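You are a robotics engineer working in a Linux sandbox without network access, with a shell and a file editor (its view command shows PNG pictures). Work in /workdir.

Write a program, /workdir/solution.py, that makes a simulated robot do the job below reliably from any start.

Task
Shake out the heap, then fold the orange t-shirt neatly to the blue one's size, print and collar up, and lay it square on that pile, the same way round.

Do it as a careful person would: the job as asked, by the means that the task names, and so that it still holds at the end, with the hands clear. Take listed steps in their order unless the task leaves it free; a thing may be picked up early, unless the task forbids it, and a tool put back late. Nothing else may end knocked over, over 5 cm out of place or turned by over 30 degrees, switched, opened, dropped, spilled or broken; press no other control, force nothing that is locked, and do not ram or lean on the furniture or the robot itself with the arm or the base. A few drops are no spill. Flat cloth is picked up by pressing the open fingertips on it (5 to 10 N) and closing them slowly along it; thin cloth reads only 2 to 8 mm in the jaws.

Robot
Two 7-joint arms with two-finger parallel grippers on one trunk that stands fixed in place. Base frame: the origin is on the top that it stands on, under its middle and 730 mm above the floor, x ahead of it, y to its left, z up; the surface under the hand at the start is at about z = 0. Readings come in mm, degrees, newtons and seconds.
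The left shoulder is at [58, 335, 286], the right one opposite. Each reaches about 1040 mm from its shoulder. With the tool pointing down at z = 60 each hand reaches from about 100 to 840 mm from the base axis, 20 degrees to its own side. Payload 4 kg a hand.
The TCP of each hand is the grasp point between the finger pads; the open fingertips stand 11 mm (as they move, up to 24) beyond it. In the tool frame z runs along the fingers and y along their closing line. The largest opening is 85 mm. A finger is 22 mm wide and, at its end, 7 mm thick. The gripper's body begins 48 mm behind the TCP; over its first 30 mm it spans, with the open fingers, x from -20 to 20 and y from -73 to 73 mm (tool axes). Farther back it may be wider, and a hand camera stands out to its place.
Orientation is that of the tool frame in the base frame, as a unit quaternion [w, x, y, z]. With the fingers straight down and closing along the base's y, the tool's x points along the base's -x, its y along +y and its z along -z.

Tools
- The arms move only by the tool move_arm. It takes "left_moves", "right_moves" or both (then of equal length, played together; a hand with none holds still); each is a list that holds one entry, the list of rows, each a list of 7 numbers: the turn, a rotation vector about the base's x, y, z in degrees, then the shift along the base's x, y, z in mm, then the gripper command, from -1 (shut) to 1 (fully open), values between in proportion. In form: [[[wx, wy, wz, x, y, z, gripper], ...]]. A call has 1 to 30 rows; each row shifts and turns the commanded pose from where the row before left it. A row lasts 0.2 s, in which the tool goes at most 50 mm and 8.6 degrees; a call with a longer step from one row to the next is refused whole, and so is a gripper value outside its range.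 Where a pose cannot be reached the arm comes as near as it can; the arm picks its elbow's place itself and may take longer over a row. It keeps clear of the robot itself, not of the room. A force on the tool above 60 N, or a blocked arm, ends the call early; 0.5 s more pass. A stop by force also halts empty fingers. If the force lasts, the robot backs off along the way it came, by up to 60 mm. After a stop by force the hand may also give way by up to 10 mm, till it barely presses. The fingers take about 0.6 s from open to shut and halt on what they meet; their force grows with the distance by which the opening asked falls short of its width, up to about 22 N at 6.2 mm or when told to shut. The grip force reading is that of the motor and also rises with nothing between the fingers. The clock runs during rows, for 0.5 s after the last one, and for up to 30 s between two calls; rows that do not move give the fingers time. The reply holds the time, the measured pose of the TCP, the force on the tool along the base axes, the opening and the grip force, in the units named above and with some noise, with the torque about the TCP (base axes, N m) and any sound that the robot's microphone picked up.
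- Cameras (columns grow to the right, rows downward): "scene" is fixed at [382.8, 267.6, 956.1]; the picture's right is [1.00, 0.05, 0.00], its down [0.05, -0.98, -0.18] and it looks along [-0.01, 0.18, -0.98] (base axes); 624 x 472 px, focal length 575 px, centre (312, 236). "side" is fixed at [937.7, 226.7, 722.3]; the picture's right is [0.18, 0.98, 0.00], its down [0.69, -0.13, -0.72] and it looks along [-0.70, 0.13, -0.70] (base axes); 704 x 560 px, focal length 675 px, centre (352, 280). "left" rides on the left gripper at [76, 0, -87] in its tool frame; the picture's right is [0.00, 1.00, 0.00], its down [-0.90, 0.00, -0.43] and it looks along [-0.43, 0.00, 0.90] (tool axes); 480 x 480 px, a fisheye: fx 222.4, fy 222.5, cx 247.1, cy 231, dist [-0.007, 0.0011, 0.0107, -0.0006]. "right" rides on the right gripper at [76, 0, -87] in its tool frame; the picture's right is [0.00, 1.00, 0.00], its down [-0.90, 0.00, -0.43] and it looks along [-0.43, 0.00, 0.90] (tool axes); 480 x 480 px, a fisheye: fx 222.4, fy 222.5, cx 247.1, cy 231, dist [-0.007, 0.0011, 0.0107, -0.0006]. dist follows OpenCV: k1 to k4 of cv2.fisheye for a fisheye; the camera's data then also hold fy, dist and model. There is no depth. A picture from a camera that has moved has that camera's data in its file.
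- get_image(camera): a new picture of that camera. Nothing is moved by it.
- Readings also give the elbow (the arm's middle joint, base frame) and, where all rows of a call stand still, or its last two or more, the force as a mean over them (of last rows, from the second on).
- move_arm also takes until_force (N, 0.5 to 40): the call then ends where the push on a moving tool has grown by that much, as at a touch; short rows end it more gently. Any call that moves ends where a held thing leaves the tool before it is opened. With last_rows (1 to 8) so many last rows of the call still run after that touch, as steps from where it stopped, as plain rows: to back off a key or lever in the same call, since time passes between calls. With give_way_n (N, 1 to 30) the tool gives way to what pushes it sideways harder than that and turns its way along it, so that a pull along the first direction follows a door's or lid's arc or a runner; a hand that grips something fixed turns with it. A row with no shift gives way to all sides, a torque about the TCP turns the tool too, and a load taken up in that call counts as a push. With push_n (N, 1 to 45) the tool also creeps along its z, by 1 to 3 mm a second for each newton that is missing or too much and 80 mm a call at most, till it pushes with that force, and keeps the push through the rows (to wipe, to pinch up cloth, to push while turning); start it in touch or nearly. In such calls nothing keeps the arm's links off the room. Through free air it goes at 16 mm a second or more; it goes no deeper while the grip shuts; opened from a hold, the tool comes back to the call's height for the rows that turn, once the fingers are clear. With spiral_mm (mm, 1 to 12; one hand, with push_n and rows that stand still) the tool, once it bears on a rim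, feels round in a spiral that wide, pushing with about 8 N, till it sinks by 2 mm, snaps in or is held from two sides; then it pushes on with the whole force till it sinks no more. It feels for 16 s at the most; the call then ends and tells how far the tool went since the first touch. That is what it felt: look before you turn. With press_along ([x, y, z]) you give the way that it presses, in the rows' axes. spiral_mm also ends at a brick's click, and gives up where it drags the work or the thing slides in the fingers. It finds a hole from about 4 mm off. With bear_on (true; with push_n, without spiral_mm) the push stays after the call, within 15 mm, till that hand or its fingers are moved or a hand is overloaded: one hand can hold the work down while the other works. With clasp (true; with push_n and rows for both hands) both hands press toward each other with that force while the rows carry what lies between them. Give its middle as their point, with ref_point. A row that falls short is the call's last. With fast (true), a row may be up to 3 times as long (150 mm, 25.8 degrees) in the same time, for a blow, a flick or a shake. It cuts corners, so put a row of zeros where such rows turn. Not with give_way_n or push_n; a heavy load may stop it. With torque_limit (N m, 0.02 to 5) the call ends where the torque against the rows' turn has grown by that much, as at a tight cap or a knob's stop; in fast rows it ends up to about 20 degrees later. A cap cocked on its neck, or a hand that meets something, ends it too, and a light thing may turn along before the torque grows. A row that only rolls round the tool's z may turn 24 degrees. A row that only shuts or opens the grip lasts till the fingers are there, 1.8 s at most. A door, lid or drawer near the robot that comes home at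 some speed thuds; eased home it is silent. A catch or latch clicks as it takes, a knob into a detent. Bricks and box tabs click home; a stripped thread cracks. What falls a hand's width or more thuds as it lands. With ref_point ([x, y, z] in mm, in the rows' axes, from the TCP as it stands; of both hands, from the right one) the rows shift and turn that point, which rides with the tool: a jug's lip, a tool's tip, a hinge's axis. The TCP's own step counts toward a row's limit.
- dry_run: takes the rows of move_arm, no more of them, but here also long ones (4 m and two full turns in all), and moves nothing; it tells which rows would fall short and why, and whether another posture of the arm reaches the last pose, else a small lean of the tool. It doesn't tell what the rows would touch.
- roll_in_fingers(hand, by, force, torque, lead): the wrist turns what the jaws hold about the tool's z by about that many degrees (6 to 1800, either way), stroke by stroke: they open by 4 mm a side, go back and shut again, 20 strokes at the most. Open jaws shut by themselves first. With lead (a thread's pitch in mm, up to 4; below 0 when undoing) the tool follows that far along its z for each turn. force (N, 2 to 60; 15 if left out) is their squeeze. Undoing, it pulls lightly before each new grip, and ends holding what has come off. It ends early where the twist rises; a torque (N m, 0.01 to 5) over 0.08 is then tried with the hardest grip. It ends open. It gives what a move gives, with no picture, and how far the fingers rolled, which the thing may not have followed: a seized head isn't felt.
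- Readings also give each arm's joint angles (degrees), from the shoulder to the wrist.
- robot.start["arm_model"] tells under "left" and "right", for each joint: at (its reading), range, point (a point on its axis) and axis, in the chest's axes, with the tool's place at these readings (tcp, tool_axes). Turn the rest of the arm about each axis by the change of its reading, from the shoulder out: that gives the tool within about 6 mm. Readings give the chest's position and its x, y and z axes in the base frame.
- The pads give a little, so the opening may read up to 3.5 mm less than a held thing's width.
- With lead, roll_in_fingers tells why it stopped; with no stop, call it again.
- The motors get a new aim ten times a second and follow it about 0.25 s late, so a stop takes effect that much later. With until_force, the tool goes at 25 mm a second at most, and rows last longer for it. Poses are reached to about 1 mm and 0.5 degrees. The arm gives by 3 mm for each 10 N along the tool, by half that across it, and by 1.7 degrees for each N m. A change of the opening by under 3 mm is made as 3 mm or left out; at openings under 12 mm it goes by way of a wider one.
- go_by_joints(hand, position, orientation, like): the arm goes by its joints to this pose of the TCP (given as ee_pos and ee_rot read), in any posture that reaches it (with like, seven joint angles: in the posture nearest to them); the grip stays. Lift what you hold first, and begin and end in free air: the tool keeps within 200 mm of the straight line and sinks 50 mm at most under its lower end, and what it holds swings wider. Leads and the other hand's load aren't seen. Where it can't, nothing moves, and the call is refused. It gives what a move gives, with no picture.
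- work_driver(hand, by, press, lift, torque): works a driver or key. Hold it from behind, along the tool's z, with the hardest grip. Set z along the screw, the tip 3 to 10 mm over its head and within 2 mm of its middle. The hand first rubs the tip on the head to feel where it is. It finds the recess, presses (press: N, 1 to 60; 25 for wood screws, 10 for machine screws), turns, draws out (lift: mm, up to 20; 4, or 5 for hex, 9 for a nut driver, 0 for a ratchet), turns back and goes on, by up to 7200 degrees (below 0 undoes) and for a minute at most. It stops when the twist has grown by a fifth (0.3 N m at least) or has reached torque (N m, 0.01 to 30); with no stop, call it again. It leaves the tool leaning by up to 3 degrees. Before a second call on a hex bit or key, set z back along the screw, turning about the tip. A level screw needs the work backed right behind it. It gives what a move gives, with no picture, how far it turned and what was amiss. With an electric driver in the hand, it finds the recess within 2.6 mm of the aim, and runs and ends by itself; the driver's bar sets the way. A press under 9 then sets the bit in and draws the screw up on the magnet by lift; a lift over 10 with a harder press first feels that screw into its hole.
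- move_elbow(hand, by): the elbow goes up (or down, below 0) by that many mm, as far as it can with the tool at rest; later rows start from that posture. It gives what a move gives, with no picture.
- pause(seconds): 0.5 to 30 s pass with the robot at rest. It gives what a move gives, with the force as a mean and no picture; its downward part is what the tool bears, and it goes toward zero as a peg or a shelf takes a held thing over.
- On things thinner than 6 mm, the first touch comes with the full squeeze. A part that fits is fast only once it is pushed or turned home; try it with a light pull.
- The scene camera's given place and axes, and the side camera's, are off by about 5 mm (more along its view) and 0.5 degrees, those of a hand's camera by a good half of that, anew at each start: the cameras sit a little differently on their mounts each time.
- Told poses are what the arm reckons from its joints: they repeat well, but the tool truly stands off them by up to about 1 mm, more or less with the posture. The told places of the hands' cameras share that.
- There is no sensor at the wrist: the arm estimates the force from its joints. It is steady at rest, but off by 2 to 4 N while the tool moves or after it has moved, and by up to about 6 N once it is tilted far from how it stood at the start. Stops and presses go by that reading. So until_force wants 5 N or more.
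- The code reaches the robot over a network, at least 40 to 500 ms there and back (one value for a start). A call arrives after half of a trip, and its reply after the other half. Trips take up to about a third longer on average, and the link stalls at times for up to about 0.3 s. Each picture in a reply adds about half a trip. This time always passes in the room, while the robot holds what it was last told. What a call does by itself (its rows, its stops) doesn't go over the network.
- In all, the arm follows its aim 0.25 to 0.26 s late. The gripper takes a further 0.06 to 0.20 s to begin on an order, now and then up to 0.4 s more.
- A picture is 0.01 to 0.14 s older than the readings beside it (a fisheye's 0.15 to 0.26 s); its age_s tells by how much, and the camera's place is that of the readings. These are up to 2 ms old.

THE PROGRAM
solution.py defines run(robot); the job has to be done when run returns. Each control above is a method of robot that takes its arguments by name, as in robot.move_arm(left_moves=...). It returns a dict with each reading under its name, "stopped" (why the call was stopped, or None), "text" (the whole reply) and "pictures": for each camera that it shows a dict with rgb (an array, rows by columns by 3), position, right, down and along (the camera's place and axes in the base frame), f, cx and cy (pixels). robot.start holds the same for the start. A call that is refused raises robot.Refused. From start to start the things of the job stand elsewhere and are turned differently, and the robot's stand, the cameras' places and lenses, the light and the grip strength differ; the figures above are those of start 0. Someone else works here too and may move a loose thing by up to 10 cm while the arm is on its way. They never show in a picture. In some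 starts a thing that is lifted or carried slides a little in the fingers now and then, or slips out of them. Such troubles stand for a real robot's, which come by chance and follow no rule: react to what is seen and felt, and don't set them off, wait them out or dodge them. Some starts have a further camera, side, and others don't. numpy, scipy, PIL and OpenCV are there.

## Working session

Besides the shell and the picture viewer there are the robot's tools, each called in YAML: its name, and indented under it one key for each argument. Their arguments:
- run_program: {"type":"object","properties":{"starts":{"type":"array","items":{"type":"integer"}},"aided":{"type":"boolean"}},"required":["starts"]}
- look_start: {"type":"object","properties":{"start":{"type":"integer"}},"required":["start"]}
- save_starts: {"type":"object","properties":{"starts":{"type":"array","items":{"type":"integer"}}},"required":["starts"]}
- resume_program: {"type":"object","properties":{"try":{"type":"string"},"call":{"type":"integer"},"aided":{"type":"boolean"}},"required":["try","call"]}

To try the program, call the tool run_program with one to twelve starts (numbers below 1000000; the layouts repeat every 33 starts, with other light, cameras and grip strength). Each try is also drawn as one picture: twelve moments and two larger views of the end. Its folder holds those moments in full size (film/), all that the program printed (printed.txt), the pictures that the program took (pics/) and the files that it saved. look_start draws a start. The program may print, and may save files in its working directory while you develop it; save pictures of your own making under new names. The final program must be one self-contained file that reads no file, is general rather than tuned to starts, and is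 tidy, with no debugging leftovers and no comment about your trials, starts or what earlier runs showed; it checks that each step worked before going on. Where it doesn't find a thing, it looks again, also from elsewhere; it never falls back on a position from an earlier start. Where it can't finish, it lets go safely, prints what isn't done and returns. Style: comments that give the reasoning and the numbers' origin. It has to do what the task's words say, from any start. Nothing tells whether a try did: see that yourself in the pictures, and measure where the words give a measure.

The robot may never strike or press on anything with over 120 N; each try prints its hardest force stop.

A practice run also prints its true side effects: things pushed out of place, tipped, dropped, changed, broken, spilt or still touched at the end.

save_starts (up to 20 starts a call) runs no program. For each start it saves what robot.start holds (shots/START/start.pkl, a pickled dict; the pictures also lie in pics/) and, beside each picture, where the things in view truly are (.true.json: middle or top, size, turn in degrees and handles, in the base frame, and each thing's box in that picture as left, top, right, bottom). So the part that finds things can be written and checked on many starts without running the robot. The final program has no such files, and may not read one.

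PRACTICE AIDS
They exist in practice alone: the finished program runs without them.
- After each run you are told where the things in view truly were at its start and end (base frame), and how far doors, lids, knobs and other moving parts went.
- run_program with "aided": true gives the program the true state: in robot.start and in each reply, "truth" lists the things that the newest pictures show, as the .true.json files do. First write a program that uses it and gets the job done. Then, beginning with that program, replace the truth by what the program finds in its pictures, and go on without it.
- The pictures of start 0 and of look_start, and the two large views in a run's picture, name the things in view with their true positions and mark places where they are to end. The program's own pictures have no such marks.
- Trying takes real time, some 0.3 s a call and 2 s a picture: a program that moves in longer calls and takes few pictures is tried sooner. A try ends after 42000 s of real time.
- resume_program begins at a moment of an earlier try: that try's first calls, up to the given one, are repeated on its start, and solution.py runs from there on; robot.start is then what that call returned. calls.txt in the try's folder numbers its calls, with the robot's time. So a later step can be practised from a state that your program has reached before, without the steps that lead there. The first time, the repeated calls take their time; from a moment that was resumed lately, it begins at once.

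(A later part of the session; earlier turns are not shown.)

```bash
cd /workdir; sed -n 1,330p src/f_job.py
```

```text
# ---------------------------------------------------------------- the job

# How far the shirt hangs under the fingertips when held by one tip, by both sleeves, by the hem.
HANG_BY_TIP, HANG_BY_SLEEVES, HANG_BY_HEM = 480.0, 305.0, SHIRT_LENGTH - BITE
SLEEVE_SPAN = 2 * (CUFF_TOP[0] - 5)
# Points of the flat shirt and the room that each needs; a cuff may lap over what is beside it.
SHIRT_POINTS = covering(SHIRT)
SHIRT_MARGINS = np.interp(np.abs(SHIRT_POINTS[:, 0]), (ARMPIT[0], CUFF_LOW[0], CUFF_TOP[0]), (20, -10, -50))
ONE_HANDED = 5.0  # the cost of folding a side in two goes, which leaves its crease less straight
MOST_OFF, MOST_OUT = 25.0, 15.0  # the task's limits for size and edges, and for what sticks out
# From heap to pile takes about 400 s. After this many seconds the shirt is not shaken out again.
TIME_LIMIT = 1600.0


class Job:
    def __init__(self, robot):
        self.arms = Arms(robot)
        self.scene = Scene(robot, self.arms)
        self.shirt_at = MIDDLE
        self.pile = None
        self.pile_home = None  # where the pile belongs, once it has been pushed aside
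        # Where pinches have missed and where the collar has been laid; the same step there would end the same.
        self.missed = self.laid = np.empty((0, 2))

    # ------------------------------------------------------------ gripping and letting go

    def touch_down(self, plan):
        """Play a plan up to its touch; returns how much higher than planned each hand is."""
        arms, hands = self.arms, np.flatnonzero(pinching_hands(plan))
        near, touch = plan[:, TOUCH].copy(), plan[:, TOUCH]
        near[hands, Z] += PILE_TOP + 6  # from here on slowly, in case the pile was pushed under the hand
        arms.must_follow(arms.approach(track(plan[:, HOVER], near)), (TRAVEL, TRAVEL, 30), fast=True)
        if max(map(arms.twisted, hands)) > 70:  # such an arm would run into its joints' ends later on
            arms.must_follow(plan[:, [HOVER]])
            for hand in hands:
                arms.settle(hand, altered(plan[hand, HOVER], z=200))
            arms.must_follow(track(plan[:, HOVER], near), 30)
        idle = [arms.read(hand, "ft_force")[Z] for hand in (0, 1)]
        for _ in range(2):  # the force is only estimated, so a first stop may be a false one
            if arms.follow(track(touch), 5, until_force=14) or (arms.aim - touch)[hands, Z].max() < 12:
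                break
        for _ in range(5):
            # Each hand ends where its force says, whatever the cloth under it turned out to be.
            goal = arms.aim.copy()
            for hand in hands:
                force = arms.read(hand, "ft_force")[Z] - idle[hand]
                above = goal[hand, Z] - touch[hand, Z]
                goal[hand, Z] += -min(above, 8) if force < 3 and above > 2 else (force - PRESS) * GIVE
            if np.abs(goal - arms.aim).max() < 1.3:
                break
            arms.must_follow(track(goal), 4)
        if (goal - touch)[hands, Z].max() > 16:
            raise Setback("the fingers came down on something else than the shirt")
        return (goal[:, Z] - touch[:, Z]).clip(-4, None)

    def pinch(self, plan):
        """Play a plan up to its shut jaws, and check that they hold cloth."""
        self.missed = np.vstack([self.missed, plan[pinching_hands(plan), TOUCH, XY]])
        higher = self.touch_down(plan)
        self.arms.must_follow(track(altered(plan[:, SHUT], z=plan[:, SHUT, Z] + higher)), 3.5)
        self.check_grip()
        self.missed = self.missed[:0]

    def check_grip(self):
        if not all(self.arms.holds(hand) for hand in (0, 1) if self.arms.aim[hand, WIDTH] == 0):
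            raise Setback("the fingers hold no cloth")

    def carry(self, plan, stride=48, fast=False):
        self.arms.must_follow(plan, stride, fast)
        self.check_grip()

    def release(self, plan):
        """Play the three steps that follow the last hold in every track."""
        if not self.arms.follow(plan[:, -3:], (3, 10, 40)):
            self.let_go()

    def shake(self, way):
        top = self.arms.aim
        low = top.copy()
        low[top[:, WIDTH] == 0, XYZ] += [*(30 * way), -100]
        self.carry(track(low, top, top, low, top, top), 110, fast=True)

    def stretch(self, span):
        """Draw the hands apart till the cloth is taut or they are that far apart."""
        arms = self.arms
        line = arms.aim[0, XY] - arms.aim[1, XY]
        apart = np.array([unit(line), -unit(line)])
        if span > length(line) + 6:
            if not arms.follow(track(altered(arms.aim, shift=apart * (span - length(line)) / 2)), 5, until_force=6):
                arms.follow(track(altered(arms.aim, shift=-apart * 6)))
            self.check_grip()

    def slide(self, plans, routes, cost=0.0):
        """Slide the shirt by the easiest of plans [hands, route]; returns where its route ends."""
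        plan, (_, route) = self.arms.easiest(plans, cost)
        plan[:, CARRY:-1, Z] += self.touch_down(plan)[:, None]
        self.arms.must_follow(plan[:, CARRY:], [20] * (len(routes[route]) - 1) + [45])
        self.shirt_at = routes[route, -1, XY]
        return routes[route, -1]

    def put_down(self, hands):
        """Lower the cloth that hangs from these hands onto the roomiest part of the table."""
        heap, aim = 150 * toward(np.arange(0, 360, 45)), self.arms.aim
        spots = np.unique(self.scene.sites(heap, 8)[0].round(), axis=0)
        over = altered(aim, shift=(spots - aim[hands, XY].mean(0))[:, None])
        plans = np.where(np.isin((0, 1), hands)[:, None, None],
                         track(aim, over, pose(over[..., XY], BOARD_TOP + 20, over[..., HEADING])), PARKED[:, None])
        plan, (spot,) = self.arms.easiest(plans, self.scene.crowding(spots[:, None] + heap), 3 * MOST_STRAIN)
        self.arms.follow(plan)
        self.shirt_at = spots[spot]

    def let_go(self):
        """Put down whatever is held, open the jaws and raise the hands."""
        arms = self.arms
        holding = [hand for hand in (0, 1) if arms.holds(hand) and arms.aim[hand, Z] > 150]
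        with contextlib.suppress(NoRoom):
            if holding:
                self.put_down(holding)
        with contextlib.suppress(NoRoom):
            free = altered(arms.aim, z=arms.aim[:, Z] + 12, width=JAWS)
            arms.follow(track(free, altered(free, z=np.maximum(free[:, Z], 160))), (3, 40))

    # ------------------------------------------------------------ making space

    def crowded(self):
        """Even at the best place, laying the shirt out and folding it would take several times the arms' limit."""
        origins, axes = self.scene.sites(SHIRT_POINTS, 8, SHIRT_MARGINS)
        grips = [pinch_poses(placed((side * (HEM_CORNER[0] - CORNER_INSET), 0), origins, axes), axes) for side in (1, -1)]
        lays = [track(*grip, *lay_poses(grip[SHUT], grip[SHUT][:, HEADING], grip[SHUT][:, XY], -axes, HANG_BY_HEM, 15))
                for grip in grips]
        cost = (self.arms.rated(either_way(*lays))[1].min(0) + self.folding_strain(origins, axes)
                + self.scene.crowding(placed(SHIRT_POINTS, origins[:, None], axes[:, None]), SHIRT_MARGINS))
        return cost.min() > 5 * MOST_STRAIN

    def push_pile(self, way, distance):
        """Tells whether the push was made to its end."""
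        arms = self.arms
        arms.obstacles.pop()  # the last of them is the pile
        try:
            plan, _ = arms.easiest(alone(push_track(self.pile, way, distance)))
            arms.must_follow(arms.approach(plan[:, [HOVER]]), TRAVEL, fast=True)
            # The pile slides under a few newtons, so far more means that something else is met.
            arms.must_follow(plan[:, TOUCH:-2], 15, until_force=20)
            self.pile.centre = self.pile.centre + way * distance
            self.scene.blue = filled(self.pile.corners())
            arms.must_follow(plan[:, -2:], 40)
            return True
        except Setback:
            self.let_go()
            return False
        finally:
            self.scene.map_obstacles()

    def push_pile_aside(self, cloth):
        """Push the pile away from the robot, as far as it can be used and brought back; tells whether it went."""
        pile = self.pile = self.scene.find_pile()
        way = pile.nearest_way(pile.centre)
        distances = np.arange(10, 181, 10)
        shifts = distances[:, None, None] * way
        rims = resampled(pile.corners(), 20) + shifts
        behind = pile.centre + way * (pile.size[1] / 2 + 11 + PUSH_LEAD) + shifts
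        # It may stand out over the table's edge by a third of the way to its middle. To lay a shirt
        # on it both hands lean, which adds 190 mm to their reach; to push it back one stands upright.
        allowed = ((lookup(self.scene.edge, rims).min(1) > -40) & (lookup(cloth.depth, rims).max(1) < 10)
                   & (length(pile.centre + shifts - SHOULDERS[:, XY]).max(1) < FARTHEST + 190)
                   & (length(behind - SHOULDERS[:, XY]).min(1) < FARTHEST + 10))
        distance = (distances * allowed.cumprod()).max()
        if distance < 80:
            return False
        if self.pile_home is None:
            self.pile_home = pile.centre
        return self.push_pile(way, distance)

    def put_pile_back(self, packet):
        """The packet rides on the pile and hides it, so it has to show where the pile is."""
        hidden = self.pile.centre - packet.centre
        for _ in range(4):
            off = self.pile_home - self.pile.centre
            if length(off) < 30:
                self.pile_home = None
                return
            way = self.pile.nearest_way(off)
            self.push_pile(way, off @ way)
            self.shirt_at = self.pile.centre
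            self.pile.centre = self.check_top().centre + hidden
        raise Stuck("the shirt lies folded on the pile, but that can't be pushed back")

    # ------------------------------------------------------------ shaking out

    def trail_plan(self, hand):
        """A plan that lays the cloth in one hand out in a line whose far end the other hand reaches."""
        def plans_at(ends, ways):
            heading = azimuth(hand, ends) + wrap(bearing(ways) + 90 - azimuth(hand, ends), 180)
            own = track(*lay_poses(self.arms.aim[hand], heading, ends, ways, HANG_BY_TIP, wipe=10))
            # The far end comes to lie up to 50 mm to either side.
            tips = [placed((side, -HANG_BY_TIP - 10), ends, ways) for side in (-50, 50)]
            second = np.stack([both(hand, own[:, -4:-3], track(*pinch_poses(tip, ways))) for tip in tips])
            girth = 50 * right_of(ways)[:, None]
            cost = self.arms.rated(second)[1].clip(0, 40).mean(0) / 2 + 1 + ways[:, 1] * (1 if hand else -1)
            return (both(hand, own, PARKED[1 - hand])[None],
                    cost + self.scene.snagging(own[:, 1:3, XY] - girth, own[:, 1:3, XY] + girth))

        shape = covering([(0, 0), (70, -130), (80, -300), (50, -HANG_BY_TIP - 30),
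                          (-50, -HANG_BY_TIP - 30), (-80, -300), (-70, -130)])
        return self.scene.best_site(shape, np.where(shape[:, 1] < -200, 20, 0), plans_at)

    def lift_off_pile(self, mask):
        """Take the shirt where both fingers stand on top of the pile, so that they don't push it."""
        middle = MAP_XY.reshape(-1, 2)[depth_inside(mask & self.scene.blue).argmax()]
        ways = toward(np.arange(0, 180, 30))
        self.pinch(self.arms.easiest(alone(track(*pinch_poses(middle - 12 * ways, ways, 1, ground=PILE_TOP + 3))))[0])
        self.carry(track(altered(self.arms.aim, z=PARKED[:, Z] + 80)))
        self.let_go()

    def trail_out(self, tips, outward, cost=0.0):
        """Lift the cloth by one of its tips, shake it and trail it out.

        Returns the hand, which still holds, and the cloth's far tip with its outward direction.
        """
        cost = cost + self.scene.crowding((tips + 15 * outward)[:, None], 10)
        cost = cost + 6 * (length(tips[:, None] - self.missed) < 40).sum(-1)
        reach = np.array([length(tips - shoulder[XY]) / 1000 for shoulder in SHOULDERS])
        plan, (hand, _, _) = self.arms.easiest(alone(tip_tracks(tips, outward)), cost + SKEW_COSTS[:, None] + reach[:, None])
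        self.pinch(plan)
        plan, way = self.trail_plan(hand)
        self.carry(plan[:, :2], 60, fast=True)
        self.shake(way)
        self.carry(plan[:, 2:-3])
        held = self.arms.aim[hand, XY]
        self.shirt_at = held - way * HANG_BY_TIP / 2
        views = self.scene.look(held - way * 0.8 * HANG_BY_TIP, [1 - hand])
        mask = agreed(views, "orange", CLOTH_EDGE, self.scene.table)
        if area(mask) < 80 ** 2:
            raise Setback("the shirt is not where it was trailed out")
        tips, outward, _ = Cloth(views, mask, CLOTH_EDGE).tips()
        far = length(tips - held).argmax()
        return hand, tips[far], outward[far]

    def lay_out(self, plan, way, span):
        """Pinch, lift the cloth in both hands, stretch and shake it, and lay it down."""
        self.pinch(plan)
        line = unit(plan[0, HANGING, XY] - plan[1, HANGING, XY])
        apart = np.array([[line], [-line]]) / 2

        def as_held(steps):
            spans = [length(q[0, XY] - q[1, XY]) for q in (self.arms.aim, plan[:, HANGING])]
            return altered(steps, shift=apart * min(spans[0] - spans[1], 0))

        self.carry(np.concatenate([plan[:, [LIFTED]], as_held(plan[:, [HANGING]])], 1), 60, fast=True)
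        self.stretch(span)
        self.shake(way)
        rest = as_held(plan[:, TOUCHDOWN:])
        self.shirt_at = rest[:, [0, -4], XY].mean((0, 1))
        self.carry(rest[:, :-3], (40, 36, 22))
        self.release(rest)

    def spread(self, pinches, cost):
        """Stretch the shirt between two far corners and lay it down; returns them and the way it was laid."""
        grips = pinches[self.arms.easiest(pinches, cost)[1]]

        def plans_at(ends, ways):
            lines = right_of(ways) * np.where(ways[:, :1] > 0, -1, 1)
            plans = pair_plans(grips, ends, ways, lines, SLEEVE_SPAN, HANG_BY_SLEEVES, wipe=10)
            hems = ends - ways * (HANG_BY_SLEEVES + 10)
            second = both(0, *(track(*pinch_poses(hems + side * lines * HEM_CORNER[0], ways)) for side in (1, -1)))
            hanging = plans[:, :, HANGING:TOUCHDOWN + 1, XY]
            return plans[None], self.arms.rated(second)[1] + self.scene.snagging(hanging[:, 0], hanging[:, 1])

        top = SLEEVE_SPAN / 2
        shape = covering([(top, 0), (ARMPIT[0], -80), (HEM_CORNER[0], -HANG_BY_SLEEVES - 30),
                          (-HEM_CORNER[0], -HANG_BY_SLEEVES - 30), (-ARMPIT[0], -80), (-top, 0)])
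        plan, way = self.scene.best_site(shape, np.where(shape[:, 1] < -200, 15, 0), plans_at)
        self.lay_out(plan, way, SLEEVE_SPAN + 40)
        return plan[:, LAID, XY], way

    def spread_heap(self, cloth):
        """Find two far corners of the cloth by trailing it out, and spread it by them."""
        tips, outward, bluntness = cloth.tips()
        # A sharp tip far from the middle is the likeliest to be a corner of the shirt.
        far = length(tips - cloth.centre)
        hand, tip, outward = self.trail_out(tips, outward, 60 * bluntness - 50 * far / far.max())
        # From a sleeve or a hem corner the far tip is 470 mm or more away.
        if length(tip - self.arms.aim[hand, XY]) < 440:
            self.let_go()
            hand, tip, outward = self.trail_out(tip[None], outward[None])
        return self.spread(both(hand, self.arms.aim[hand], tip_tracks(tip, outward)), SKEW_COSTS)

    def spread_again(self, cloth, held, way, repeats):
        """Held by a sleeve and a hem corner, the shirt trails its other sleeve farthest.

        That sleeve lies nearer to the hem corner, so the farther of the two is the first sleeve.
        If that leads nowhere, it was the collar, and the other two corners are the hem's.
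        """
        tips, outward, _ = cloth.tips()
        trailing = (tips @ way).argmin()
        nearer, farther = held[length(held - tips[trailing]).argsort()]
        first = length(tips - (nearer if repeats % 4 == 3 else farther)).argmin()
        one, other = (tip_tracks(tips[k], outward[k]) for k in sorted((trailing, first), key=lambda k: -tips[k, 1]))
        crossed = np.array([0, 1])[:, None, None]
        return self.spread(either_way(one[:, None], other), np.add.outer(SKEW_COSTS, SKEW_COSTS) + crossed)

    def least_strain(self, plans, extra=0.0):
        """The strain of the easiest of plans [choice, site] at each site."""
        return (self.arms.rated(plans[..., KEY_STEPS, :])[1] + self.cramped(plans) + extra).min(0)

    def side_strain(self, origins, axes, side):
        hem, cuff = (flap_track(origins, axes, side, self.pile.size[0] / 2, point, point)
                     for point in ((HEM_CORNER[0] + 10, 10), CUFF_TOP))
        in_turn = np.maximum(self.least_strain(alone(hem)), self.least_strain(alone(cuff)))
        return np.minimum(self.least_strain(either_way(hem, cuff)), in_turn + ONE_HANDED)

    def folding_strain(self, origins, axes):
        """How awkward the three folds are for shirts that lie at these places.

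        The stiffer the folds have made the shirt, the better it slides to where
        there is room; so the strain of the later ones counts less.
        """
        def eased(cost, scale):
            return scale * np.log1p(cost / scale)

        first, second = np.sort([self.side_strain(origins, axes, side) for side in (1, -1)], 0)
        width, packet_length = self.pile.size
        last = self.least_strain(cross_fold_plans(origins + axes * SHIRT_LENGTH, -axes, width / 2, packet_length))
        return eased(2 * first, 25) + eased(second, 3) + eased(last, 3)

    def lay_by_hem(self, cloth, corners, inward):
        """Take the hem by its corners and lay the shirt flat, print down, where it can be folded."""
        pinches = either_way(hem_track(*corners, inward), hem_track(*corners[::-1], inward))
        if (self.arms.rated(pinches)[1] + self.cramped(pinches)).min() > MOST_STRAIN - 2:
            cloth.origin, cloth.axis = corners.mean(0), inward
```

```bash
cd /workdir; sed -n 330,640p src/f_job.py
```

```text
            cloth.origin, cloth.axis = corners.mean(0), inward
            self.make_room(cloth, pinches)
            return None, None
        # The same face stays up if each hand keeps to its side of the shirt's axis.
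        sides = np.sign((pinches[:, 0, SHUT, XY] - pinches[:, 1, SHUT, XY]) @ right_of(inward)) * (-1 if cloth.print_up else 1)
        span = 2 * (HEM_CORNER[0] - CORNER_INSET)

        def plans_at(origins, axes):
            plans = [pair_plans(grips, origins + axes * BITE, -axes, side * right_of(axes), span, HANG_BY_HEM, wipe)
                     for wipe in (WIPE, 15) for grips, side in zip(pinches, sides)]
            hanging = [placed([(side * CUFF_LOW[0], SHIRT_LENGTH + DRAG)], origins[:, None], axes[:, None]) for side in (1, -1)]
            cost = self.folding_strain(origins, axes) + self.scene.snagging(*hanging)
            cost = cost + excess(80 - length((origins + axes * SHIRT_LENGTH)[:, None] - self.laid), 0, 30).sum(-1)
            if not cloth.print_up:  # it may only be covered, and then the hem has to be taken once more
                ends = [placed((side * (HEM_CORNER[0] + 5), -15), origins, axes) for side in (1, -1)]
                again = either_way(hem_track(*ends, axes), hem_track(*ends[::-1], axes))
                cost = cost + (self.arms.rated(again)[1].min(0) - 4).clip(0, 8)
            return np.array(plans), np.add.outer((0, 0, 5, 5), cost)

        plan, axis = self.scene.best_site(SHIRT_POINTS, SHIRT_MARGINS, plans_at)
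        self.laid = np.vstack([self.laid, plan[:, LAID, XY].mean(0) + axis * HANG_BY_HEM])
        self.lay_out(plan, -axis, length(plan[0, HANGING, XY] - plan[1, HANGING, XY]))
        return None, axis

    def shake_out(self):
        """Work on the shirt till it has been laid flat with its print down."""
        held = collar_way = None
        hem_lays, spreads, crowded = 0, 0, None
        while self.arms.reading["time"] < TIME_LIMIT:
            cloth = self.scene.find_cloth(self.shirt_at)
            self.shirt_at = cloth.centre
            self.pile = self.scene.pile or self.pile or self.scene.find_pile()
            if cloth.flat() and not cloth.print_up and collar_way is not None:
                return cloth
            if area(cloth.mask & self.scene.blue) > 0.4 * area(cloth.mask):
                if self.arms.reading["time"] > TIME_LIMIT - 300:
                    break  # no time to fold it anew, so it had better stay as it is
                self.lift_off_pile(cloth.mask)
                continue
            crowded = self.crowded() if crowded is None else crowded
            if crowded and self.push_pile_aside(cloth):
                crowded = None
                continue
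            # The steps that the cloth offers, the most useful first. A tangle that one laying by
            # the hem has left far from the shirt's outline sits in the hem itself.
            steps = [(self.lay_by_hem, cloth, *hem) for hem in cloth.hems()[:1] if hem_lays < (6 if cloth.overlap > 0.83 else 1)]
            if held is not None and not steps:
                steps.append((self.spread_again, cloth, held, collar_way, spreads))
            for step, *arguments in steps + [(self.spread_heap, cloth)]:
                before = self.arms.reading
                try:
                    held, collar_way = step(*arguments)
                    slid = collar_way is None  # the shirt was only moved to where its hem can be taken
                    hem_lays = hem_lays + (0.5 if slid else 1) if step == self.lay_by_hem else 0
                    spreads = spreads + 1 if step == self.spread_again else 0
                    break
                except NoRoom:
                    if self.arms.reading is not before or step == self.spread_heap:
                        raise
        raise Stuck("the shirt does not lie neatly folded on the pile, and the time is up")

    # ------------------------------------------------------------ folding

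    def cramped(self, plans):
        """A cost for plans that pinch at the table's very edge, or pinch or lay cloth against a thing on it."""
        laying = excess(35 - lookup(self.scene.things, plans[..., -2, XY]), 0, 8) * (plans[..., -2, Z] < 80)
        return (np.maximum(self.scene.crowding(plans[..., [TOUCH], XY], 35), laying) * pinching_hands(plans)).max(-1)

    def make_room(self, cloth, plans, cost=0.0):
        """Slide the shirt, as little as will do, to where the arms can play one of the plans."""
        middle = (0, SHIRT_LENGTH / 2)
        start = np.r_[placed(middle, cloth.origin, cloth.axis), bearing(cloth.axis)]
        shape = local(resampled(outline(cloth.mask), 25), start[XY], cloth.axis)

        def routes_to(origins, axes):
            moves = np.c_[origins - start[XY], wrap(bearing(axes) - start[2])]
            return start + moves[:, None] * np.linspace(0, 1, 5)[:, None]

        def effort(routes):
            return length((routes[:, -1] - start) / (40, 40, 12))

        def cost_at(origins, axes):
            routes = routes_to(origins, axes)
            moved = moved_plans(plans, start, routes[:, -1])
            ease = self.arms.rated(moved)[1] + self.cramped(moved)
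            ease = (ease + 4 * np.maximum(ease - MOST_STRAIN / 2, 0) + cost).reshape(len(moved), -1).min(1)
            blocked = excess(self.scene.least_room(shape, start) - self.scene.room_along(shape, routes), 0, 2)
            return ease + blocked + effort(routes)

        shifts = np.vstack([[0, 0], *(radius * toward(np.arange(0, 360, 45)) for radius in (50, 120, 220))])
        goals = np.empty((0, 5))
        for turns in ((0, -25, 25, -55, 55, -90, 90), (-130, 130, -170, 170)):
            origins, axes, crowding = self.scene.good_sites(shape, 15, cost_at, start[XY] + np.tile(shifts, (len(turns), 1)),
                                                            toward(start[2] + np.repeat(turns, len(shifts))))
            goals = np.vstack([goals, np.c_[origins, axes, cost_at(origins, axes) + crowding]])
            if goals[:, 4].min() < 2 * MOST_STRAIN:
                break
        origins, axes, costs = goals[:, :2], goals[:, 2:4], goals[:, 4]
        if costs.min() > 6 * MOST_STRAIN or effort(routes_to(origins, axes))[costs.argmin()] < 0.2:
            raise NoRoom("the table has no place for the next step")
        # Under one hand the cloth buckles, so it takes two, and they may have to go part of the way at a time.
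        shares = np.array([1, 0.6, 0.3])
        routes = routes_to(origins, axes)[costs.argsort()[:24]]
        costs = np.sort(costs)[:24] + (1 - shares[:, None]) * (25 + 2 * effort(routes))
        routes = np.concatenate([start + share * (routes - start) for share in shares])
        pairs = [pair for pair in PRESS_PAIRS if lookup(depth_inside(cloth.mask), placed(pair, start[XY], cloth.axis)).min() > 45]
        if not pairs:
            raise NoRoom("the shirt lies too crumpled to be slid")
        slides = np.concatenate([either_way(*(slide_track(routes, 3, at) for at in pair)) for pair in pairs])
        goal = self.slide(slides, routes, costs.ravel() + np.repeat(length(np.mean(pairs, 1)) / 30, 2)[:, None])
        cloth.axis = toward(goal[2])
        cloth.origin = goal[XY] - placed(middle, 0, cloth.axis)

    def make_fold(self, cloth, plans, cost=0.0):
        """Make the easiest of the folds, or else make room for it; tells whether it was made."""
        if (self.arms.rated(plans)[1] + self.cramped(plans)).min() > MOST_STRAIN:
            self.make_room(cloth, plans, cost)
            return False
        plan, _ = self.arms.easiest(plans, cost + self.cramped(plans))
        self.pinch(plan)
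        self.carry(plan[:, CARRY:-3], 24)
        self.release(plan)
        return True

    def fold_side(self, cloth, side, crease, first):
        """Fold in whatever lies beyond a crease, and keep the cloth's patch, origin and axis up to date.

        Returns how far from the axis the folded side lies at the chest.
        """
        hem_home = None
        for _ in range(6):
            cells = local(MAP_XY[cloth.mask], cloth.origin, cloth.axis) * (side, 1)
            out, along = cells.T
            hem = (out > crease + 12) & (along < 100)
            # With the hem still out, a folded sleeve leaves the side lying aslant.
            sleeve = (out > crease + (50 if hem.any() else 25)) & (along > ARMPIT[1] - 20)
            points = []
            if sleeve.any():
                tip = along[sleeve & (out > out[sleeve].max() - 25)].mean()
                points.append(2 * [(np.percentile(out[np.abs(along - tip) < 10], 99.5), tip)])
            if hem.any():
                corner = along[hem][(out - along)[hem].argmax()] + CORNER_INSET
                point = (np.percentile(out[np.abs(along - corner) < 10], 99.5), corner)
                hem_home = hem_home or point
                points.append([point, hem_home])
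            if not points:
                return ((out > 0) & (np.abs(along - 290) < 90)).sum() * CELL ** 2 / 180
            # Pinched close to the body, a sleeve pushes the side in instead of turning it over.
            insets = np.array([0, np.clip(points[0][0][0] - CUFF_LOW[0], 0, SLEEVE_INSET)][:1 + sleeve.any()])
            # A side that is folded in two goes comes to lie 5 mm farther out.
            single, main = (np.array([flap_track(cloth.origin, cloth.axis, side, at, *points[0], inset) for inset in insets])
                            for at in (crease - 5, crease))
            others = [flap_track(cloth.origin, cloth.axis, side, crease, *pair) for pair in points[1:]]
            plans = np.concatenate([alone(single), *(either_way(main, other) for other in others)])
            self.make_fold(cloth, plans, np.add.outer(ONE_HANDED * (np.arange(len(plans)) < 2), insets / 6))
            _, cloth.mask = self.scene.find_orange(self.shirt_at, 2 * CLOTH_EDGE)
            unfolded = (np.abs(SHIRT_RIM[:, 0]) < crease - 15) | (ON_BODY & (SHIRT_RIM[:, 0] * side < 0) & first)
            cloth.origin, cloth.axis = matched(cloth.origin, cloth.axis, cKDTree(outline(cloth.mask)), unfolded)
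        raise Setback("a side does not stay folded")

    def fold(self, cloth):
        """Fold the flat shirt to the pile's size, which brings the print up."""
        freer = min((1, -1), key=lambda side: self.side_strain(cloth.origin, cloth.axis, side))
        half_width = self.pile.size[0] / 2
        # The last fold spreads each side by 4 mm. The second side makes up for some of the first one's error.
        lacking = half_width - 4 - self.fold_side(cloth, freer, half_width, True)
        self.fold_side(cloth, -freer, half_width + np.clip(0.6 * lacking, -6, 3), False)
        for _ in range(7):
            strip = Box(cloth.mask, cloth.axis)
            cloth.origin, cloth.axis = strip.point(0, -0.5), strip.axis
            (shoulders, width), (hem, _) = strip.section(0.38), strip.section(-0.38)
            inward = unit(hem - shoulders)
            collar = shoulders - inward * 0.12 * strip.size[1]
            plans = cross_fold_plans(collar, inward, np.clip(width / 2, 80, 100), self.pile.size[1])
            if self.make_fold(cloth, plans):
                self.shirt_at = strip.point(0, -0.25)
                return
            _, cloth.mask = self.scene.find_orange(self.shirt_at, 2 * CLOTH_EDGE)
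        raise Setback("the arms have no room for the last fold")

    # ------------------------------------------------------------ stacking

    def limit(self, strict, loose):
        """Limits allow for the cameras' error while there is ample time to fold anew, and ease as it runs out."""
        return np.interp(self.arms.reading["time"] / TIME_LIMIT, (0.4, 0.85), (strict, loose))

    def find_packet(self, ground, tolerance):
        """The folded shirt, which has to be within a tolerance of the pile's size, with nothing sticking out."""
        z = ground + 3 * CLOTH_EDGE
        views, mask = self.scene.find_orange(self.shirt_at, z)
        packet = find_folded(views, "orange", z, mask)
        if not packet or packet.sticks_out > MOST_OUT or np.abs(packet.size - self.pile.size).max() > tolerance:
            raise Setback("the shirt is not folded to size")
        return packet

    def slide_packet(self, packet):
        """Slide the packet to where both hands can take it, or as far toward that as one hand can."""
        shape, start = resampled(packet.shape(), 25), np.r_[packet.centre, bearing(packet.axis)]

        def cost_at(centres, axes):
            effort = length(np.c_[centres - packet.centre, angle_between(axes, packet.axis)] / (100, 100, 40))
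            return effort + 2 * self.least_strain(stack_plans(centres, axes, packet.size, self.pile, LANDINGS[2]))

        centres, axes, crowding = self.scene.good_sites(shape, 60, cost_at, *self.scene.sites(shape, 3, 60))
        routes, cost = self.scene.routes(shape, start, np.c_[centres, bearing(axes)], cost_at(centres, axes) + crowding)
        self.slide(alone(slide_track(routes, PACKET_LAYERS - 1)), routes, cost)

    def lay_on_pile(self, plan):
        self.pinch(plan)
        self.carry(plan[:, CARRY:-7], 30)
        self.carry(plan[:, -7:-3], (30, 30, 20, 14))
        self.release(plan)
        self.shirt_at = self.pile.centre

    def draw_home(self, packet_length):
        """Draw the packet by its fold into the pile's middle; its collar end trails out flat."""
        pile = self.pile
        home = pile.centre - pile.axis * packet_length / 2
        for _ in range(3):
            laid = Box(self.scene.find_orange(self.shirt_at, PILE_TOP + 3 * CLOTH_EDGE)[1], pile.axis)
            if not 12 < (laid.point(0, -0.5) - home) @ pile.axis < 130:
                return
            plans = tow_plans(laid, home, pile.axis)
            plan, _ = self.arms.easiest(plans, MOST_STRAIN * (pinching_hands(plans).sum(-1) == 1))
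            try:
                self.pinch(plan)
                self.carry(plan[:, CARRY:-3], 12)
                self.release(plan)
            except Setback:
                self.let_go()

    def smooth(self):
        """Take the groove out of the top, first under the collar and then across the print."""
        for along in (0.12, -0.15):
            packet = self.find_packet(PILE_TOP, MOST_OFF)
            if packet.roughness() < 3.7:
                return
            with contextlib.suppress(NoRoom):
                plan, _ = self.arms.easiest(alone(smoothing_track(packet, along)))
                plan[:, SHUT, Z] += self.touch_down(plan)
                self.arms.must_follow(plan[:, SHUT:], (3, 30))

    def misfit(self, packet):
        """How far the packet's corners lie from the pile's edges."""
        return np.abs(local(packet.corners(), self.pile.centre, self.pile.axis) - self.pile.shape()).max()

    def check_top(self):
        """The shirt on the pile, which has to be neat and to hide the blue one."""
        packet = self.find_packet(PILE_TOP, self.limit(MOST_OFF - 6, MOST_OFF))
        # The pile may have been moved since it was last seen. The first 15 mm of it that stand out lie in shade.
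        bare = opened(agreed(packet.views, "blue", PILE_TOP - 6, depth_inside(packet.mask) > -30), 12) & self.scene.table
        if (bare & (depth_inside(filled(packet.corners())) < -10)).any():
            raise Setback("the folded shirt does not cover the pile")
        # On a smooth top the print's middle is 150 to 160 mm from the collar's end.
        if (packet.point(0, 0.5) - packet.print_at) @ packet.axis < 143:
            raise Setback("the collar end is tucked under")
        # With its round corners and sloping shoulders a good packet fills 95 per cent of its rectangle.
        if packet.fullness < self.limit(0.925, 0.89) or packet.sticks_out > self.limit(MOST_OUT - 3, MOST_OUT):
            raise Setback("the folded shirt is out of square")
        if area(packet.marks) < 0.72 * PRINT_AREA or packet.roughness() > self.limit(4.5, 6):
            raise Setback("the top is not smooth")
        return packet

    def check_stack(self):
        packet = self.check_top()
        if self.misfit(packet) > self.limit(MOST_OFF - 5, MOST_OFF):
            raise Setback("the folded shirt does not lie square on the pile")
        return packet

    def stack(self):
        for most_strain in np.linspace(9, 2 * MOST_STRAIN, 5):
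            # Carrying the packet still evens out its size and its shoulders, but not a pleat.
            packet = self.find_packet(0, MOST_OFF + 2)
            if packet.roughness() > self.limit(5.2, 7):
                raise Setback("the folded shirt has a pleat")
            self.pile = self.scene.find_pile()
            plans = np.array([stack_plans(packet.centre, packet.axis, packet.size, self.pile, landing) for landing in LANDINGS])
            with contextlib.suppress(NoRoom):
                plan, _ = self.arms.easiest(plans, LANDING_COSTS[:, None] + STACK_LEANS[:, 2] / 8, max(most_strain, MOST_STRAIN))
                if strain(plan[:, :CARRY], self.arms.obstacles) + self.cramped(plan) < most_strain:
                    break
            self.slide_packet(packet)
        else:
            raise Setback("the hands have no room to take the folded shirt")
        self.lay_on_pile(plan)
        self.draw_home(packet.size[1])
        self.smooth()
        packet = self.check_stack()
        if self.pile_home is not None:
            self.put_pile_back(packet)

    def finish(self):
        self.shirt_at = self.scene.survey()
        while True:
            try:
                self.fold(self.shake_out())
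                return self.stack()
            except Setback as setback:
                print(f"Starting over: {setback}.")
                self.let_go()


def run(robot):
    job = Job(robot)
    try:
        job.finish()
    except (Stuck, Setback) as reason:
        job.let_go()
        print(f"Not done: {reason}.")
        if job.pile_home is not None:
            print("The pile was pushed aside to make space and is not back in its place.")
```

```bash
cd /workdir; grep -n "TOW_BITE" -A16 dev/src_020/e_tracks.py | sed -n 1,40p; grep -n "def draw_home" -A22 dev/src_020/f_job.py; cat dev/tail.py; cat dev/mem.py; cat dev/ed.py; cat dev/mk.sh; ls dev
```

```text
198:TOW_BITE = 40.0  # the fold is round and thick, so it takes a deeper bite than an edge
199-SPRING_BACK = 6.0  # a drawn fold goes back this far as it is let go
200-
201-
202-def tow_track(laid, home, axis):
203-    """Take the middle of the fold of the packet that is laid on the pile, and draw it home just clear of the pile."""
204:    grip = pinch_poses(laid.point(0, -0.5), laid.axis, PACKET_LAYERS, TOW_BITE, ground=PILE_TOP)
205-    heading, z = grip[SHUT][HEADING] + wrap(bearing(axis) - bearing(laid.axis)), PILE_TOP + 25
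206:    end = home + (TOW_BITE - 2 - SPRING_BACK) * axis
207-    return track(*grip, pose(grip[SHUT][XY] - 8 * axis, z, heading), *release_poses(end, -axis, z, heading, width=60))
208-
209-
210-# Where two hands may press on the flat or the side-folded shirt, as (across, along) from its middle.
211-PRESS_PAIRS = np.array([[(0, -110), (0, 110)], [(0, -160), (0, 160)], [(0, -160), (0, 40)], [(0, -40), (0, 160)],
212-                        [(-30, -110), (30, 110)], [(30, -110), (-30, 110)], [(-100, 0), (100, 0)]])
213-
214-
215-def slide_track(routes, layers, at=(0, 0)):
216-    """Press with wide open jaws on a point of the cloth and slide that along routes [..., step, (x, y, bearing)]."""
217-    steps = pose(placed(at, routes[..., XY], toward(routes[..., 2])),
218-                 layers * LAYER - PRESS * GIVE - shortening(85), routes[..., 2], width=85)
219-    first, last = steps[..., :1, :], steps[..., -1:, :]
220-    return np.concatenate([altered(first, z=120), first, steps, altered(last, z=120)], -2)
221-
222-
536:    def draw_home(self, packet_length):
537-        """Draw the packet by its fold into the pile's middle; its collar end trails out flat."""
538-        pile = self.pile
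539-        home = pile.centre - pile.axis * packet_length / 2
540-        for _ in range(3):
541-            laid = Box(self.scene.find_orange(self.shirt_at, PILE_TOP + 3 * CLOTH_EDGE)[1], pile.axis)
542-            if not 12 < (laid.point(0, -0.5) - home) @ pile.axis < 130:
543-                return
544-            plan, _ = self.arms.easiest(alone(tow_track(laid, home, pile.axis)))
545-            try:
546-                self.pinch(plan)
547-                self.carry(plan[:, CARRY:-3], 12)
548-                self.release(plan)
549-            except Setback:
550-                self.let_go()
551-
552-    def misfit(self, packet):
553-        """How far the packet's corners lie from the pile's edges."""
554-        return np.abs(local(packet.corners(), self.pile.centre, self.pile.axis) - self.pile.shape()).max()
555-
556-    def check_top(self):
557-        """The shirt on the pile, which has to be neat and to hide the blue one."""
558-        packet, views = self.find_packet(PILE_TOP, 22)


# ======================= development only =======================
import os, sys, time, pickle, traceback
class Halt(BaseException): pass
def say(*a):
    with open('log.txt','a') as f: print(*a,file=f)
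def ints(x): return str(np.rint(np.asarray(x,float)).astype(int).tolist()).replace(' ','')
class Spy:
    def __init__(s,r,cap):
        s.r=r;s.Refused=r.Refused;s.t0=time.time();s.cap=cap;s.n=0;s.T=s.B=None;s.t=0
        s.start=r.start if 'left_ee_pos' in r.start else r.pause(seconds=0.5)
    def note(s,tag,r):
        s.n+=1
        for t in r.get('truth') or []:
            if 'orange' in t['name']:s.T=t
            if 'blue t' in t['name']:s.B=t
        if 'time' not in r:return r
        s.t=r['time'];st=[f.name for f in traceback.extract_stack() if f.name not in('note','follow','must_follow','move_arm','w')]
        say(s.n,'.'.join(st[-2:]),tag,'t',r['time'],'real %.0f'%(time.time()-s.t0),*['| %s z%.1f F%s w%s'%(ints(r[h+'_ee_pos'][:2]),r[h+'_ee_pos'][2],ints(r[h+'_ft_force']),r[h+'_opening']) for h in HANDS],(r['stopped'] or '')[:110])
        say('    #q',*[ints(r[h+'_joint angles']) for h in HANDS])
        for l in r['text'].split('\n'):
            if l and not l.startswith(('time','left_','right_','chest','left joints','right joints','stopped')): say('    !',l[:220])
        if s.B and 'push' in ''.join(st): say('    #B',ints(s.B['centre']),s.B['yaw'])
        if s.T: say('    #T',ints(s.T['own_corners']),ints(s.T['neck']),{k:v for k,v in s.T.items() if k not in('own_corners','neck','name','box','corners','centre')})
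        if time.time()-s.t0>s.cap: raise Halt()
        return r
    def move_arm(s,**k): return s.note('[%d]'%len(k['left_moves'][0]),s.r.move_arm(**k))
    def pause(s,**k): return s.note('',s.r.pause(**k))
    def get_image(s,**k): return s.note('',s.r.get_image(**k))
    def go_by_joints(s,**k):
        try: return s.note(k['hand']+ints(k['like']),s.r.go_by_joints(**k))
        except s.Refused as e: say('    ! refused',str(e)[:200]);raise
def hook(owner,name,after=None,before=None):
    f=getattr(owner,name)
    def w(*a,**k):
        if before: before(*a,**k)
        r=f(*a,**k)
        if after: after(r,*a,**k)
        return r
    setattr(owner,name,w)
def why(a,plans,k):
    P=a.rated(plans[k][None],True)[0][0];P=np.concatenate([a.aim[:,None],P],1);n=P.shape[1];t=np.arange(0,n-.99,1/3)
    Q=np.stack([[np.interp(t,range(n),P[h,:,j]) for j in range(7)] for h in(0,1)]).transpose(0,2,1);B=[];o={}
    for h in(0,1):
        q=within_reach(h,Q[h]);ax,w,e=posture(h,q);b=balls(h,ax,w,e,q[:,6]);B.append(b);sp=length(w-SHOULDERS[h]);be=angle_between(w-e,ax[...,2]);hi=np.cross(ax[...,2],w-e)
        ro=q[:,3]-azimuth(h,q[:,:2]);ro+=wrap(np.degrees(np.arctan2(-dot(hi,ax[...,0]),dot(hi,ax[...,1])))-ro);pi=(q[:,2]<8)*(q[:,6]>40);le=length(q[:,LEAN])
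        for nm,v in dict(far=excess(sp,FARTHEST+3,5),near=excess(-sp,3-NEAREST,8),bend=excess(be,MOST_BEND+1,3),straight=excess(-be,-22,14),roll=excess(abs(ro),145,8),lean=excess(le,0,35)+excess(le*pi,20,6),uneven=excess(abs(dot(q[:,LEAN]-Q[h][:,LEAN],ax[:,XY,1]))*pi,0,1.5),
            fixed=excess(-gap(b[:,LOWER],BALL_RADII[LOWER],FIXED_BALLS[:,XYZ],FIXED_BALLS[:,3]),-40,9),own=excess(-gap(b[:,HAND],BALL_RADII[HAND],b[:,UPPER],BALL_RADII[UPPER]),-30,11),obst=excess(-clearance(b,a.obstacles),-8,2.3)).items():o['LR'[h]+nm]=v
    o['arms']=excess(-gap(B[0],BALL_RADII,B[1],BALL_RADII),-70,15)
    say('   why',*['%s %.0f@%.1f'%(k,v.max(),t[v.argmax()]-1) for k,v in o.items() if v.max()>1.5])
_run=run
def run(robot):
    G=globals();n=int(os.getcwd().split('start')[-1].split('_')[0]) if 'start' in os.getcwd() else 0
    v=VARIANTS.get(n,{});G.update(v);say('variant',v);spy=Spy(robot,CAP);e=Arms.easiest
    def easy(a,plans,extra=0.,*more):
        who=[f.name for f in traceback.extract_stack() if f.name not in('easy','best_site','make_fold','w','slide','tow')][-1];c=a.rated(plans,True)[1] if who!='look' or MOCK else 0
        try:r=e(a,plans,extra,*more)
        except NoRoom: say('plan',who,'- NO%.0f'%np.min(c));why(a,plans,np.unravel_index(c.argmin(),c.shape)) if MOCK else 0;raise
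        if who!='look' or MOCK: say('plan',who,ints(r[1]),'%.0f/%.0f'%(c[r[1]],(c+extra)[r[1]]))
        if MOCK and c[r[1]]>4: why(a,plans,r[1])
        return r
    Arms.easiest=easy;MOCK='mock' in os.getcwd()
    def shot(views,sc,*a,**k):
        pickle.dump(dict(views=[(v.camera,v.layers['clear']>0) for v in views],T=spy.T,B=spy.B,table=np.packbits(sc.table),t=spy.t),open('look_%03d.pkl'%spy.n,'wb'))
        if sc.pile and spy.B: say('pile',spy.n,ints(sc.pile.size),'off',ints(local(sc.pile.centre,np.array(spy.B['centre'][:2]),toward(spy.B['yaw']+90))),'%.1f'%wrap(bearing(sc.pile.axis)-spy.B['yaw']-90))
    hook(Scene,'photograph',shot)
    def room(j,cloth,plans,*a):
        c=j.arms.rated(plans)[1];k=np.unravel_index(c.argmin(),c.shape);say('room: strain %.0f cramped %.0f key %.0f'%(c[k],j.cramped(plans)[k],j.arms.rated(plans[...,KEY_STEPS,:])[1].min()));why(j.arms,plans,k)
    hook(Job,'make_room',before=room)
    hook(Cloth,'__init__',lambda r,c,*a:say('cloth',spy.n,'overlap %.3f'%c.overlap,'flat',c.flat(),'up',c.print_up,ints(c.origin),ints(bearing(c.axis)),'hems',len(c.hems())))
    hook(Box,'__init__',lambda r,b,*a:'photograph' not in [sys._getframe(k).f_code.co_name for k in (3,4)] and say('box',spy.n,ints(b.centre),ints(bearing(b.axis)),ints(b.size),'out %.0f full %.2f'%(b.sticks_out,b.fullness)))
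    hook(Packet,'roughness',lambda r,b:say('rough',spy.n,'%.2f'%r,'print %d'%area(b.marks)))
    hook(Setback,'__init__',lambda r,s,*a:say('SETBACK',*a))
    hook(Job,'misfit',lambda r,j,b:say('RESULT misfit %.0f off'%r,ints(local(b.centre,j.pile.centre,j.pile.axis)),'turn %.0f'%wrap(bearing(b.axis)-bearing(j.pile.axis)),ints(b.size),'out %.0f full %.2f'%(b.sticks_out,b.fullness),'print %.0f'%((b.point(0,.5)-MAP_XY[b.marks].mean(0))@b.axis)))
    hook(Job,'crowded',lambda r,j:say('crowded',r));hook(Job,'push_pile',before=lambda j,w,d:say('push',ints(bearing(w)),ints(d),ints(j.pile.centre)))
    def snap(*a,**k):
        for c in('side','scene'):
            try: spy.get_image(camera=c)
            except robot.Refused: pass
    if SNAP:
        late=lambda *a,**k:any(f.name in('stack',) for f in traceback.extract_stack()) and snap()
        hook(Job,'find_packet',snap);hook(Job,'lay_on_pile',snap)
    try:_run(spy)
    except Halt: say('HALT')
    except Exception: say(traceback.format_exc())
    say('END t',spy.t,spy.T,spy.B)
import resource,mock,sys
L=mock.L;s=L.say;last=[0]
def say(*a):
    m=resource.getrusage(resource.RUSAGE_SELF).ru_maxrss//1024
    if m>last[0]+15: last[0]=m;print(m,'MB at',*a[:3])
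    s(*a)
L.say=say
mock.one(int(sys.argv[1]))
def ed(p,*pairs):
    p='/workdir/'+p;s=open(p).read()
    for a,b in zip(pairs[::2],pairs[1::2]):
        if isinstance(a,tuple):
            i=s.index(a[0]);j=s.index(a[1],i) if a[1] else len(s);s=s[:i]+b+s[j:]
        else:
            assert a in s,a;s=s.replace(a,b)
    open(p,'w').write(s)
cd /workdir/dev; OMP_NUM_THREADS=1 python3 mock.py "$1" > /tmp/mock.out 2>&1; sed 's/, -[0-9]*,/,/' /tmp/mock.out | sort -n | uniq -c | cut -c7-190
base0.py
base1.py
base2.py
bl.py
bm.py
cache.py
cache_006.pkl
cache_007.pkl
cache_008.pkl
ck.py
cr.pkl
cr.py
cuffs.py
e1.py
e2.py
e3.py
ed.py
exp.py
exp2.py
exp_008.py
f400.py
fin.py
final_candidate.py
fit.py
fit2.py
flats.py
fm.py
fm2.py
fs.py
ft.pkl
ft.py
ft2.py
ft3.py
geo.py
harness.py
hd.py
hist.py
hl.py
hs.pkl
hs.py
hs2.py
kin.py
lay.py
layouts.pkl
lg.sh
lib.py
ln.py
looks.py
m.png
m1.png
mem.py
mk.sh
mock.py
mont.py
o1.png
o1.py
o2.py
o3.py
o4.py
ov0.png
ov1.png
overview.py
p1.py
pa.py
pc.py
pick.py
pk.py
pl.py
prof.py
rel.py
res.py
res2.py
res3.py
res4.py
rp.py
sd.py
seq.py
sf.py
show.py
sl.pkl
sl.py
sn.py
sn2.py
solution_016.py
solution_020.py
sp.py
src_006
src_007
src_008
src_009
src_010
src_011
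src_012
src_013
src_014
src_015
src_016
src_019
src_020
src_025
st.py
t1.py
t10.py
t11.py
t12.py
t13.py
t2.py
t3.py
t4.py
t5.py
t6.py
t7.py
t8.py
t9.py
tail.py
tb.py
tc.py
top.py
tr.pkl
tr.py
tw.py
tz.py
v8.py
v9.py
variants.py
why.py
wy.py
xf.py
z.py
```

```bash
cd /workdir; cat dev/ck.py; cat dev/harness.py | head -80; free -m; nproc
```

```text
import re,glob
from fs import *
for d in sorted(glob.glob('../runs/020_start*')):
    n=int(re.findall(r'box (\d+)',open(d+'/log.txt').read())[-1]);D=load(d+'/look_%03d.pkl'%n);M=L.agreed(D['V'],'orange',54,D['table']);B=L.find_folded(D['V'],'orange',54,M)
    print(d[-3:],B and '%.2f %.3f'%(B.roughness(),B.fullness),end='; ')


# ======================= experiment =======================
import pickle,glob
def restore(robot):
    job=Job(robot)
    for f in sorted(glob.glob('/workdir/runs/%s/look_*.pkl'%SRC)):
        if int(f[-7:-4])>CALL: break
        V=[]
        for cam,clear in pickle.load(open(f,'rb'))['views']:
            v=View(cam);v.layers['clear']=clear-0.5;V.append(v)
        job.scene.add_to_maps(V);job.pile=job.scene.pile or job.pile
        M=agreed(V,'orange',12,job.scene.table)
        if area(M)>100**2: job.shirt_at=MAP_XY[M].mean(0)
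    return job
def report(job,tag):
    z=PILE_TOP+12;views,mask=job.scene.find_orange(job.shirt_at,z);p=find_folded(views,'orange',z,mask)
    if p is None: say('REPORT',tag,'none');return Box(mask,job.pile.axis)
    say('REPORT',tag,job.scene.robot.n,'rough %.2f'%roughness(views,z+8,p.mask,p.marks),ints(p.size),'full %.2f'%p.fullness,'off',ints(local(p.centre,job.pile.centre,job.pile.axis)),'turn %.1f'%wrap(bearing(p.axis)-bearing(job.pile.axis)),'top',(job.scene.robot.T or {}).get('top_z'))
    try: job.scene.robot.get_image(camera='side')
    except job.scene.robot.Refused: job.scene.robot.get_image(camera='scene')
    return p
               total        used        free      shared  buff/cache   available
Mem:            3984         314        3717          13         152        3670
Swap:              0           0           0
2
```

```bash
cd /workdir/runs; d=$(ls -d 025_start414*); grep -n "would meet" -B14 -A8 $d/log.txt | grep -v "#T" | cut -c1-230 | head -90
```

```text
328-    #q [36,44,-9,99,4,36,-10] [27,14,68,84,-12,91,16]
330-121 trail_out.pinch [6] t 316.5 real 2332 | [397,-24] z32.9 F[1,4,14] w7.4 | [399,-491] z385.7 F[-1,1,0] w45.2 
331-    #q [39,44,-8,98,4,37,-13] [27,14,68,84,-12,91,16]
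333-plan trail_plan [0,10] 0/1
334-122 trail_out.carry [12] t 320.5 real 2403 | [251,-179] z561.7 F[1,2,1] w7.0 | [399,-491] z385.5 F[0,1,0] w45.2 
335-    #q [62,22,-16,37,8,98,-21] [27,14,68,84,-12,91,16]
337-123 shake.carry [6] t 324.0 real 2459 | [250,-179] z561.5 F[1,1,1] w7.0 | [399,-491] z385.6 F[0,1,0] w45.2 
338-    #q [62,22,-17,37,9,98,-21] [27,14,68,84,-12,91,16]
340-124 trail_out.carry [21] t 325.3 real 2480 | [217,-207] z533.0 F[1,1,2] w7.0 | [399,-491] z385.6 F[0,1,0] w45.2 
341-    #q [67,25,-17,37,10,97,-26] [27,14,68,84,-12,91,16]
342:    ! left hand out of reach, approached as far as the arm can: row 3 (row 3: the arm would meet the other arm; short by 5.0 mm and 1.0 degrees)
344-SETBACK a move ended early (out of reach)
345-plan put_down [0] 0/0
346-125 let_go.put_down [13] t 328.6 real 2537 | [290,-60] z175.3 F[1,1,2] w7.0 | [400,-490] z384.5 F[0,0,1] w45.2 
347-    #q [51,28,-12,96,7,57,-14] [27,14,68,84,-12,90,15]
349-126 finish.let_go [5] t 330.2 real 2561 | [290,-60] z187.7 F[2,0,1] w44.9 | [400,-489] z396.0 F[0,1,-2] w45.2 
350-    #q [51,27,-12,95,7,58,-14] [27,14,68,82,-12,93,15]
--
364-    #q [70,34,12,125,-21,18,-68] [26,13,66,84,-12,90,14]
366-132 trail_out.pinch [6] t 359.5 real 2812 | [240,-10] z35.4 F[0,2,8] w4.7 | [400,-490] z384.6 F[-1,0,-2] w45.2 
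367-    #q [72,35,13,121,-20,23,-69] [26,13,66,84,-12,90,14]
369-plan trail_plan [0,10] 0/1
370-133 trail_out.carry [13] t 363.6 real 2878 | [250,-178] z560.6 F[1,2,2] w3.9 | [400,-490] z383.4 F[-2,0,-2] w45.2 
371-    #q [75,21,11,37,-4,98,-16] [26,13,66,85,-12,90,14]
373-134 shake.carry [6] t 367.2 real 2916 | [251,-178] z560.5 F[1,2,1] w3.9 | [400,-490] z383.5 F[-2,0,-2] w45.2 
374-    #q [75,21,11,38,-4,98,-16] [26,13,66,85,-12,90,14]
376-135 trail_out.carry [21] t 368.6 real 2931 | [210,-211] z525.6 F[2,2,1] w3.9 | [400,-490] z383.4 F[-1,0,-1] w45.2 
377-    #q [79,24,9,40,-4,96,-21] [26,13,66,85,-12,90,14]
378:    ! left hand out of reach, approached as far as the arm can: row 4 (row 4: the arm would meet the other arm; short by 9.0 mm and 2.0 degrees)
380-SETBACK a move ended early (out of reach)
381-plan put_down [0] 0/0
382-136 let_go.put_down [13] t 371.9 real 2974 | [290,-59] z174.8 F[2,1,2] w3.9 | [400,-490] z384.5 F[-2,0,-2] w45.2 
383-    #q [68,27,13,97,-7,56,-1] [26,13,66,84,-12,90,14]
385-137 finish.let_go [5] t 373.6 real 2994 | [290,-59] z187.3 F[0,1,1] w44.9 | [400,-490] z396.8 F[-1,1,-2] w45.2 
386-    #q [68,26,13,96,-7,58,-2] [25,13,66,82,-12,92,14]
```

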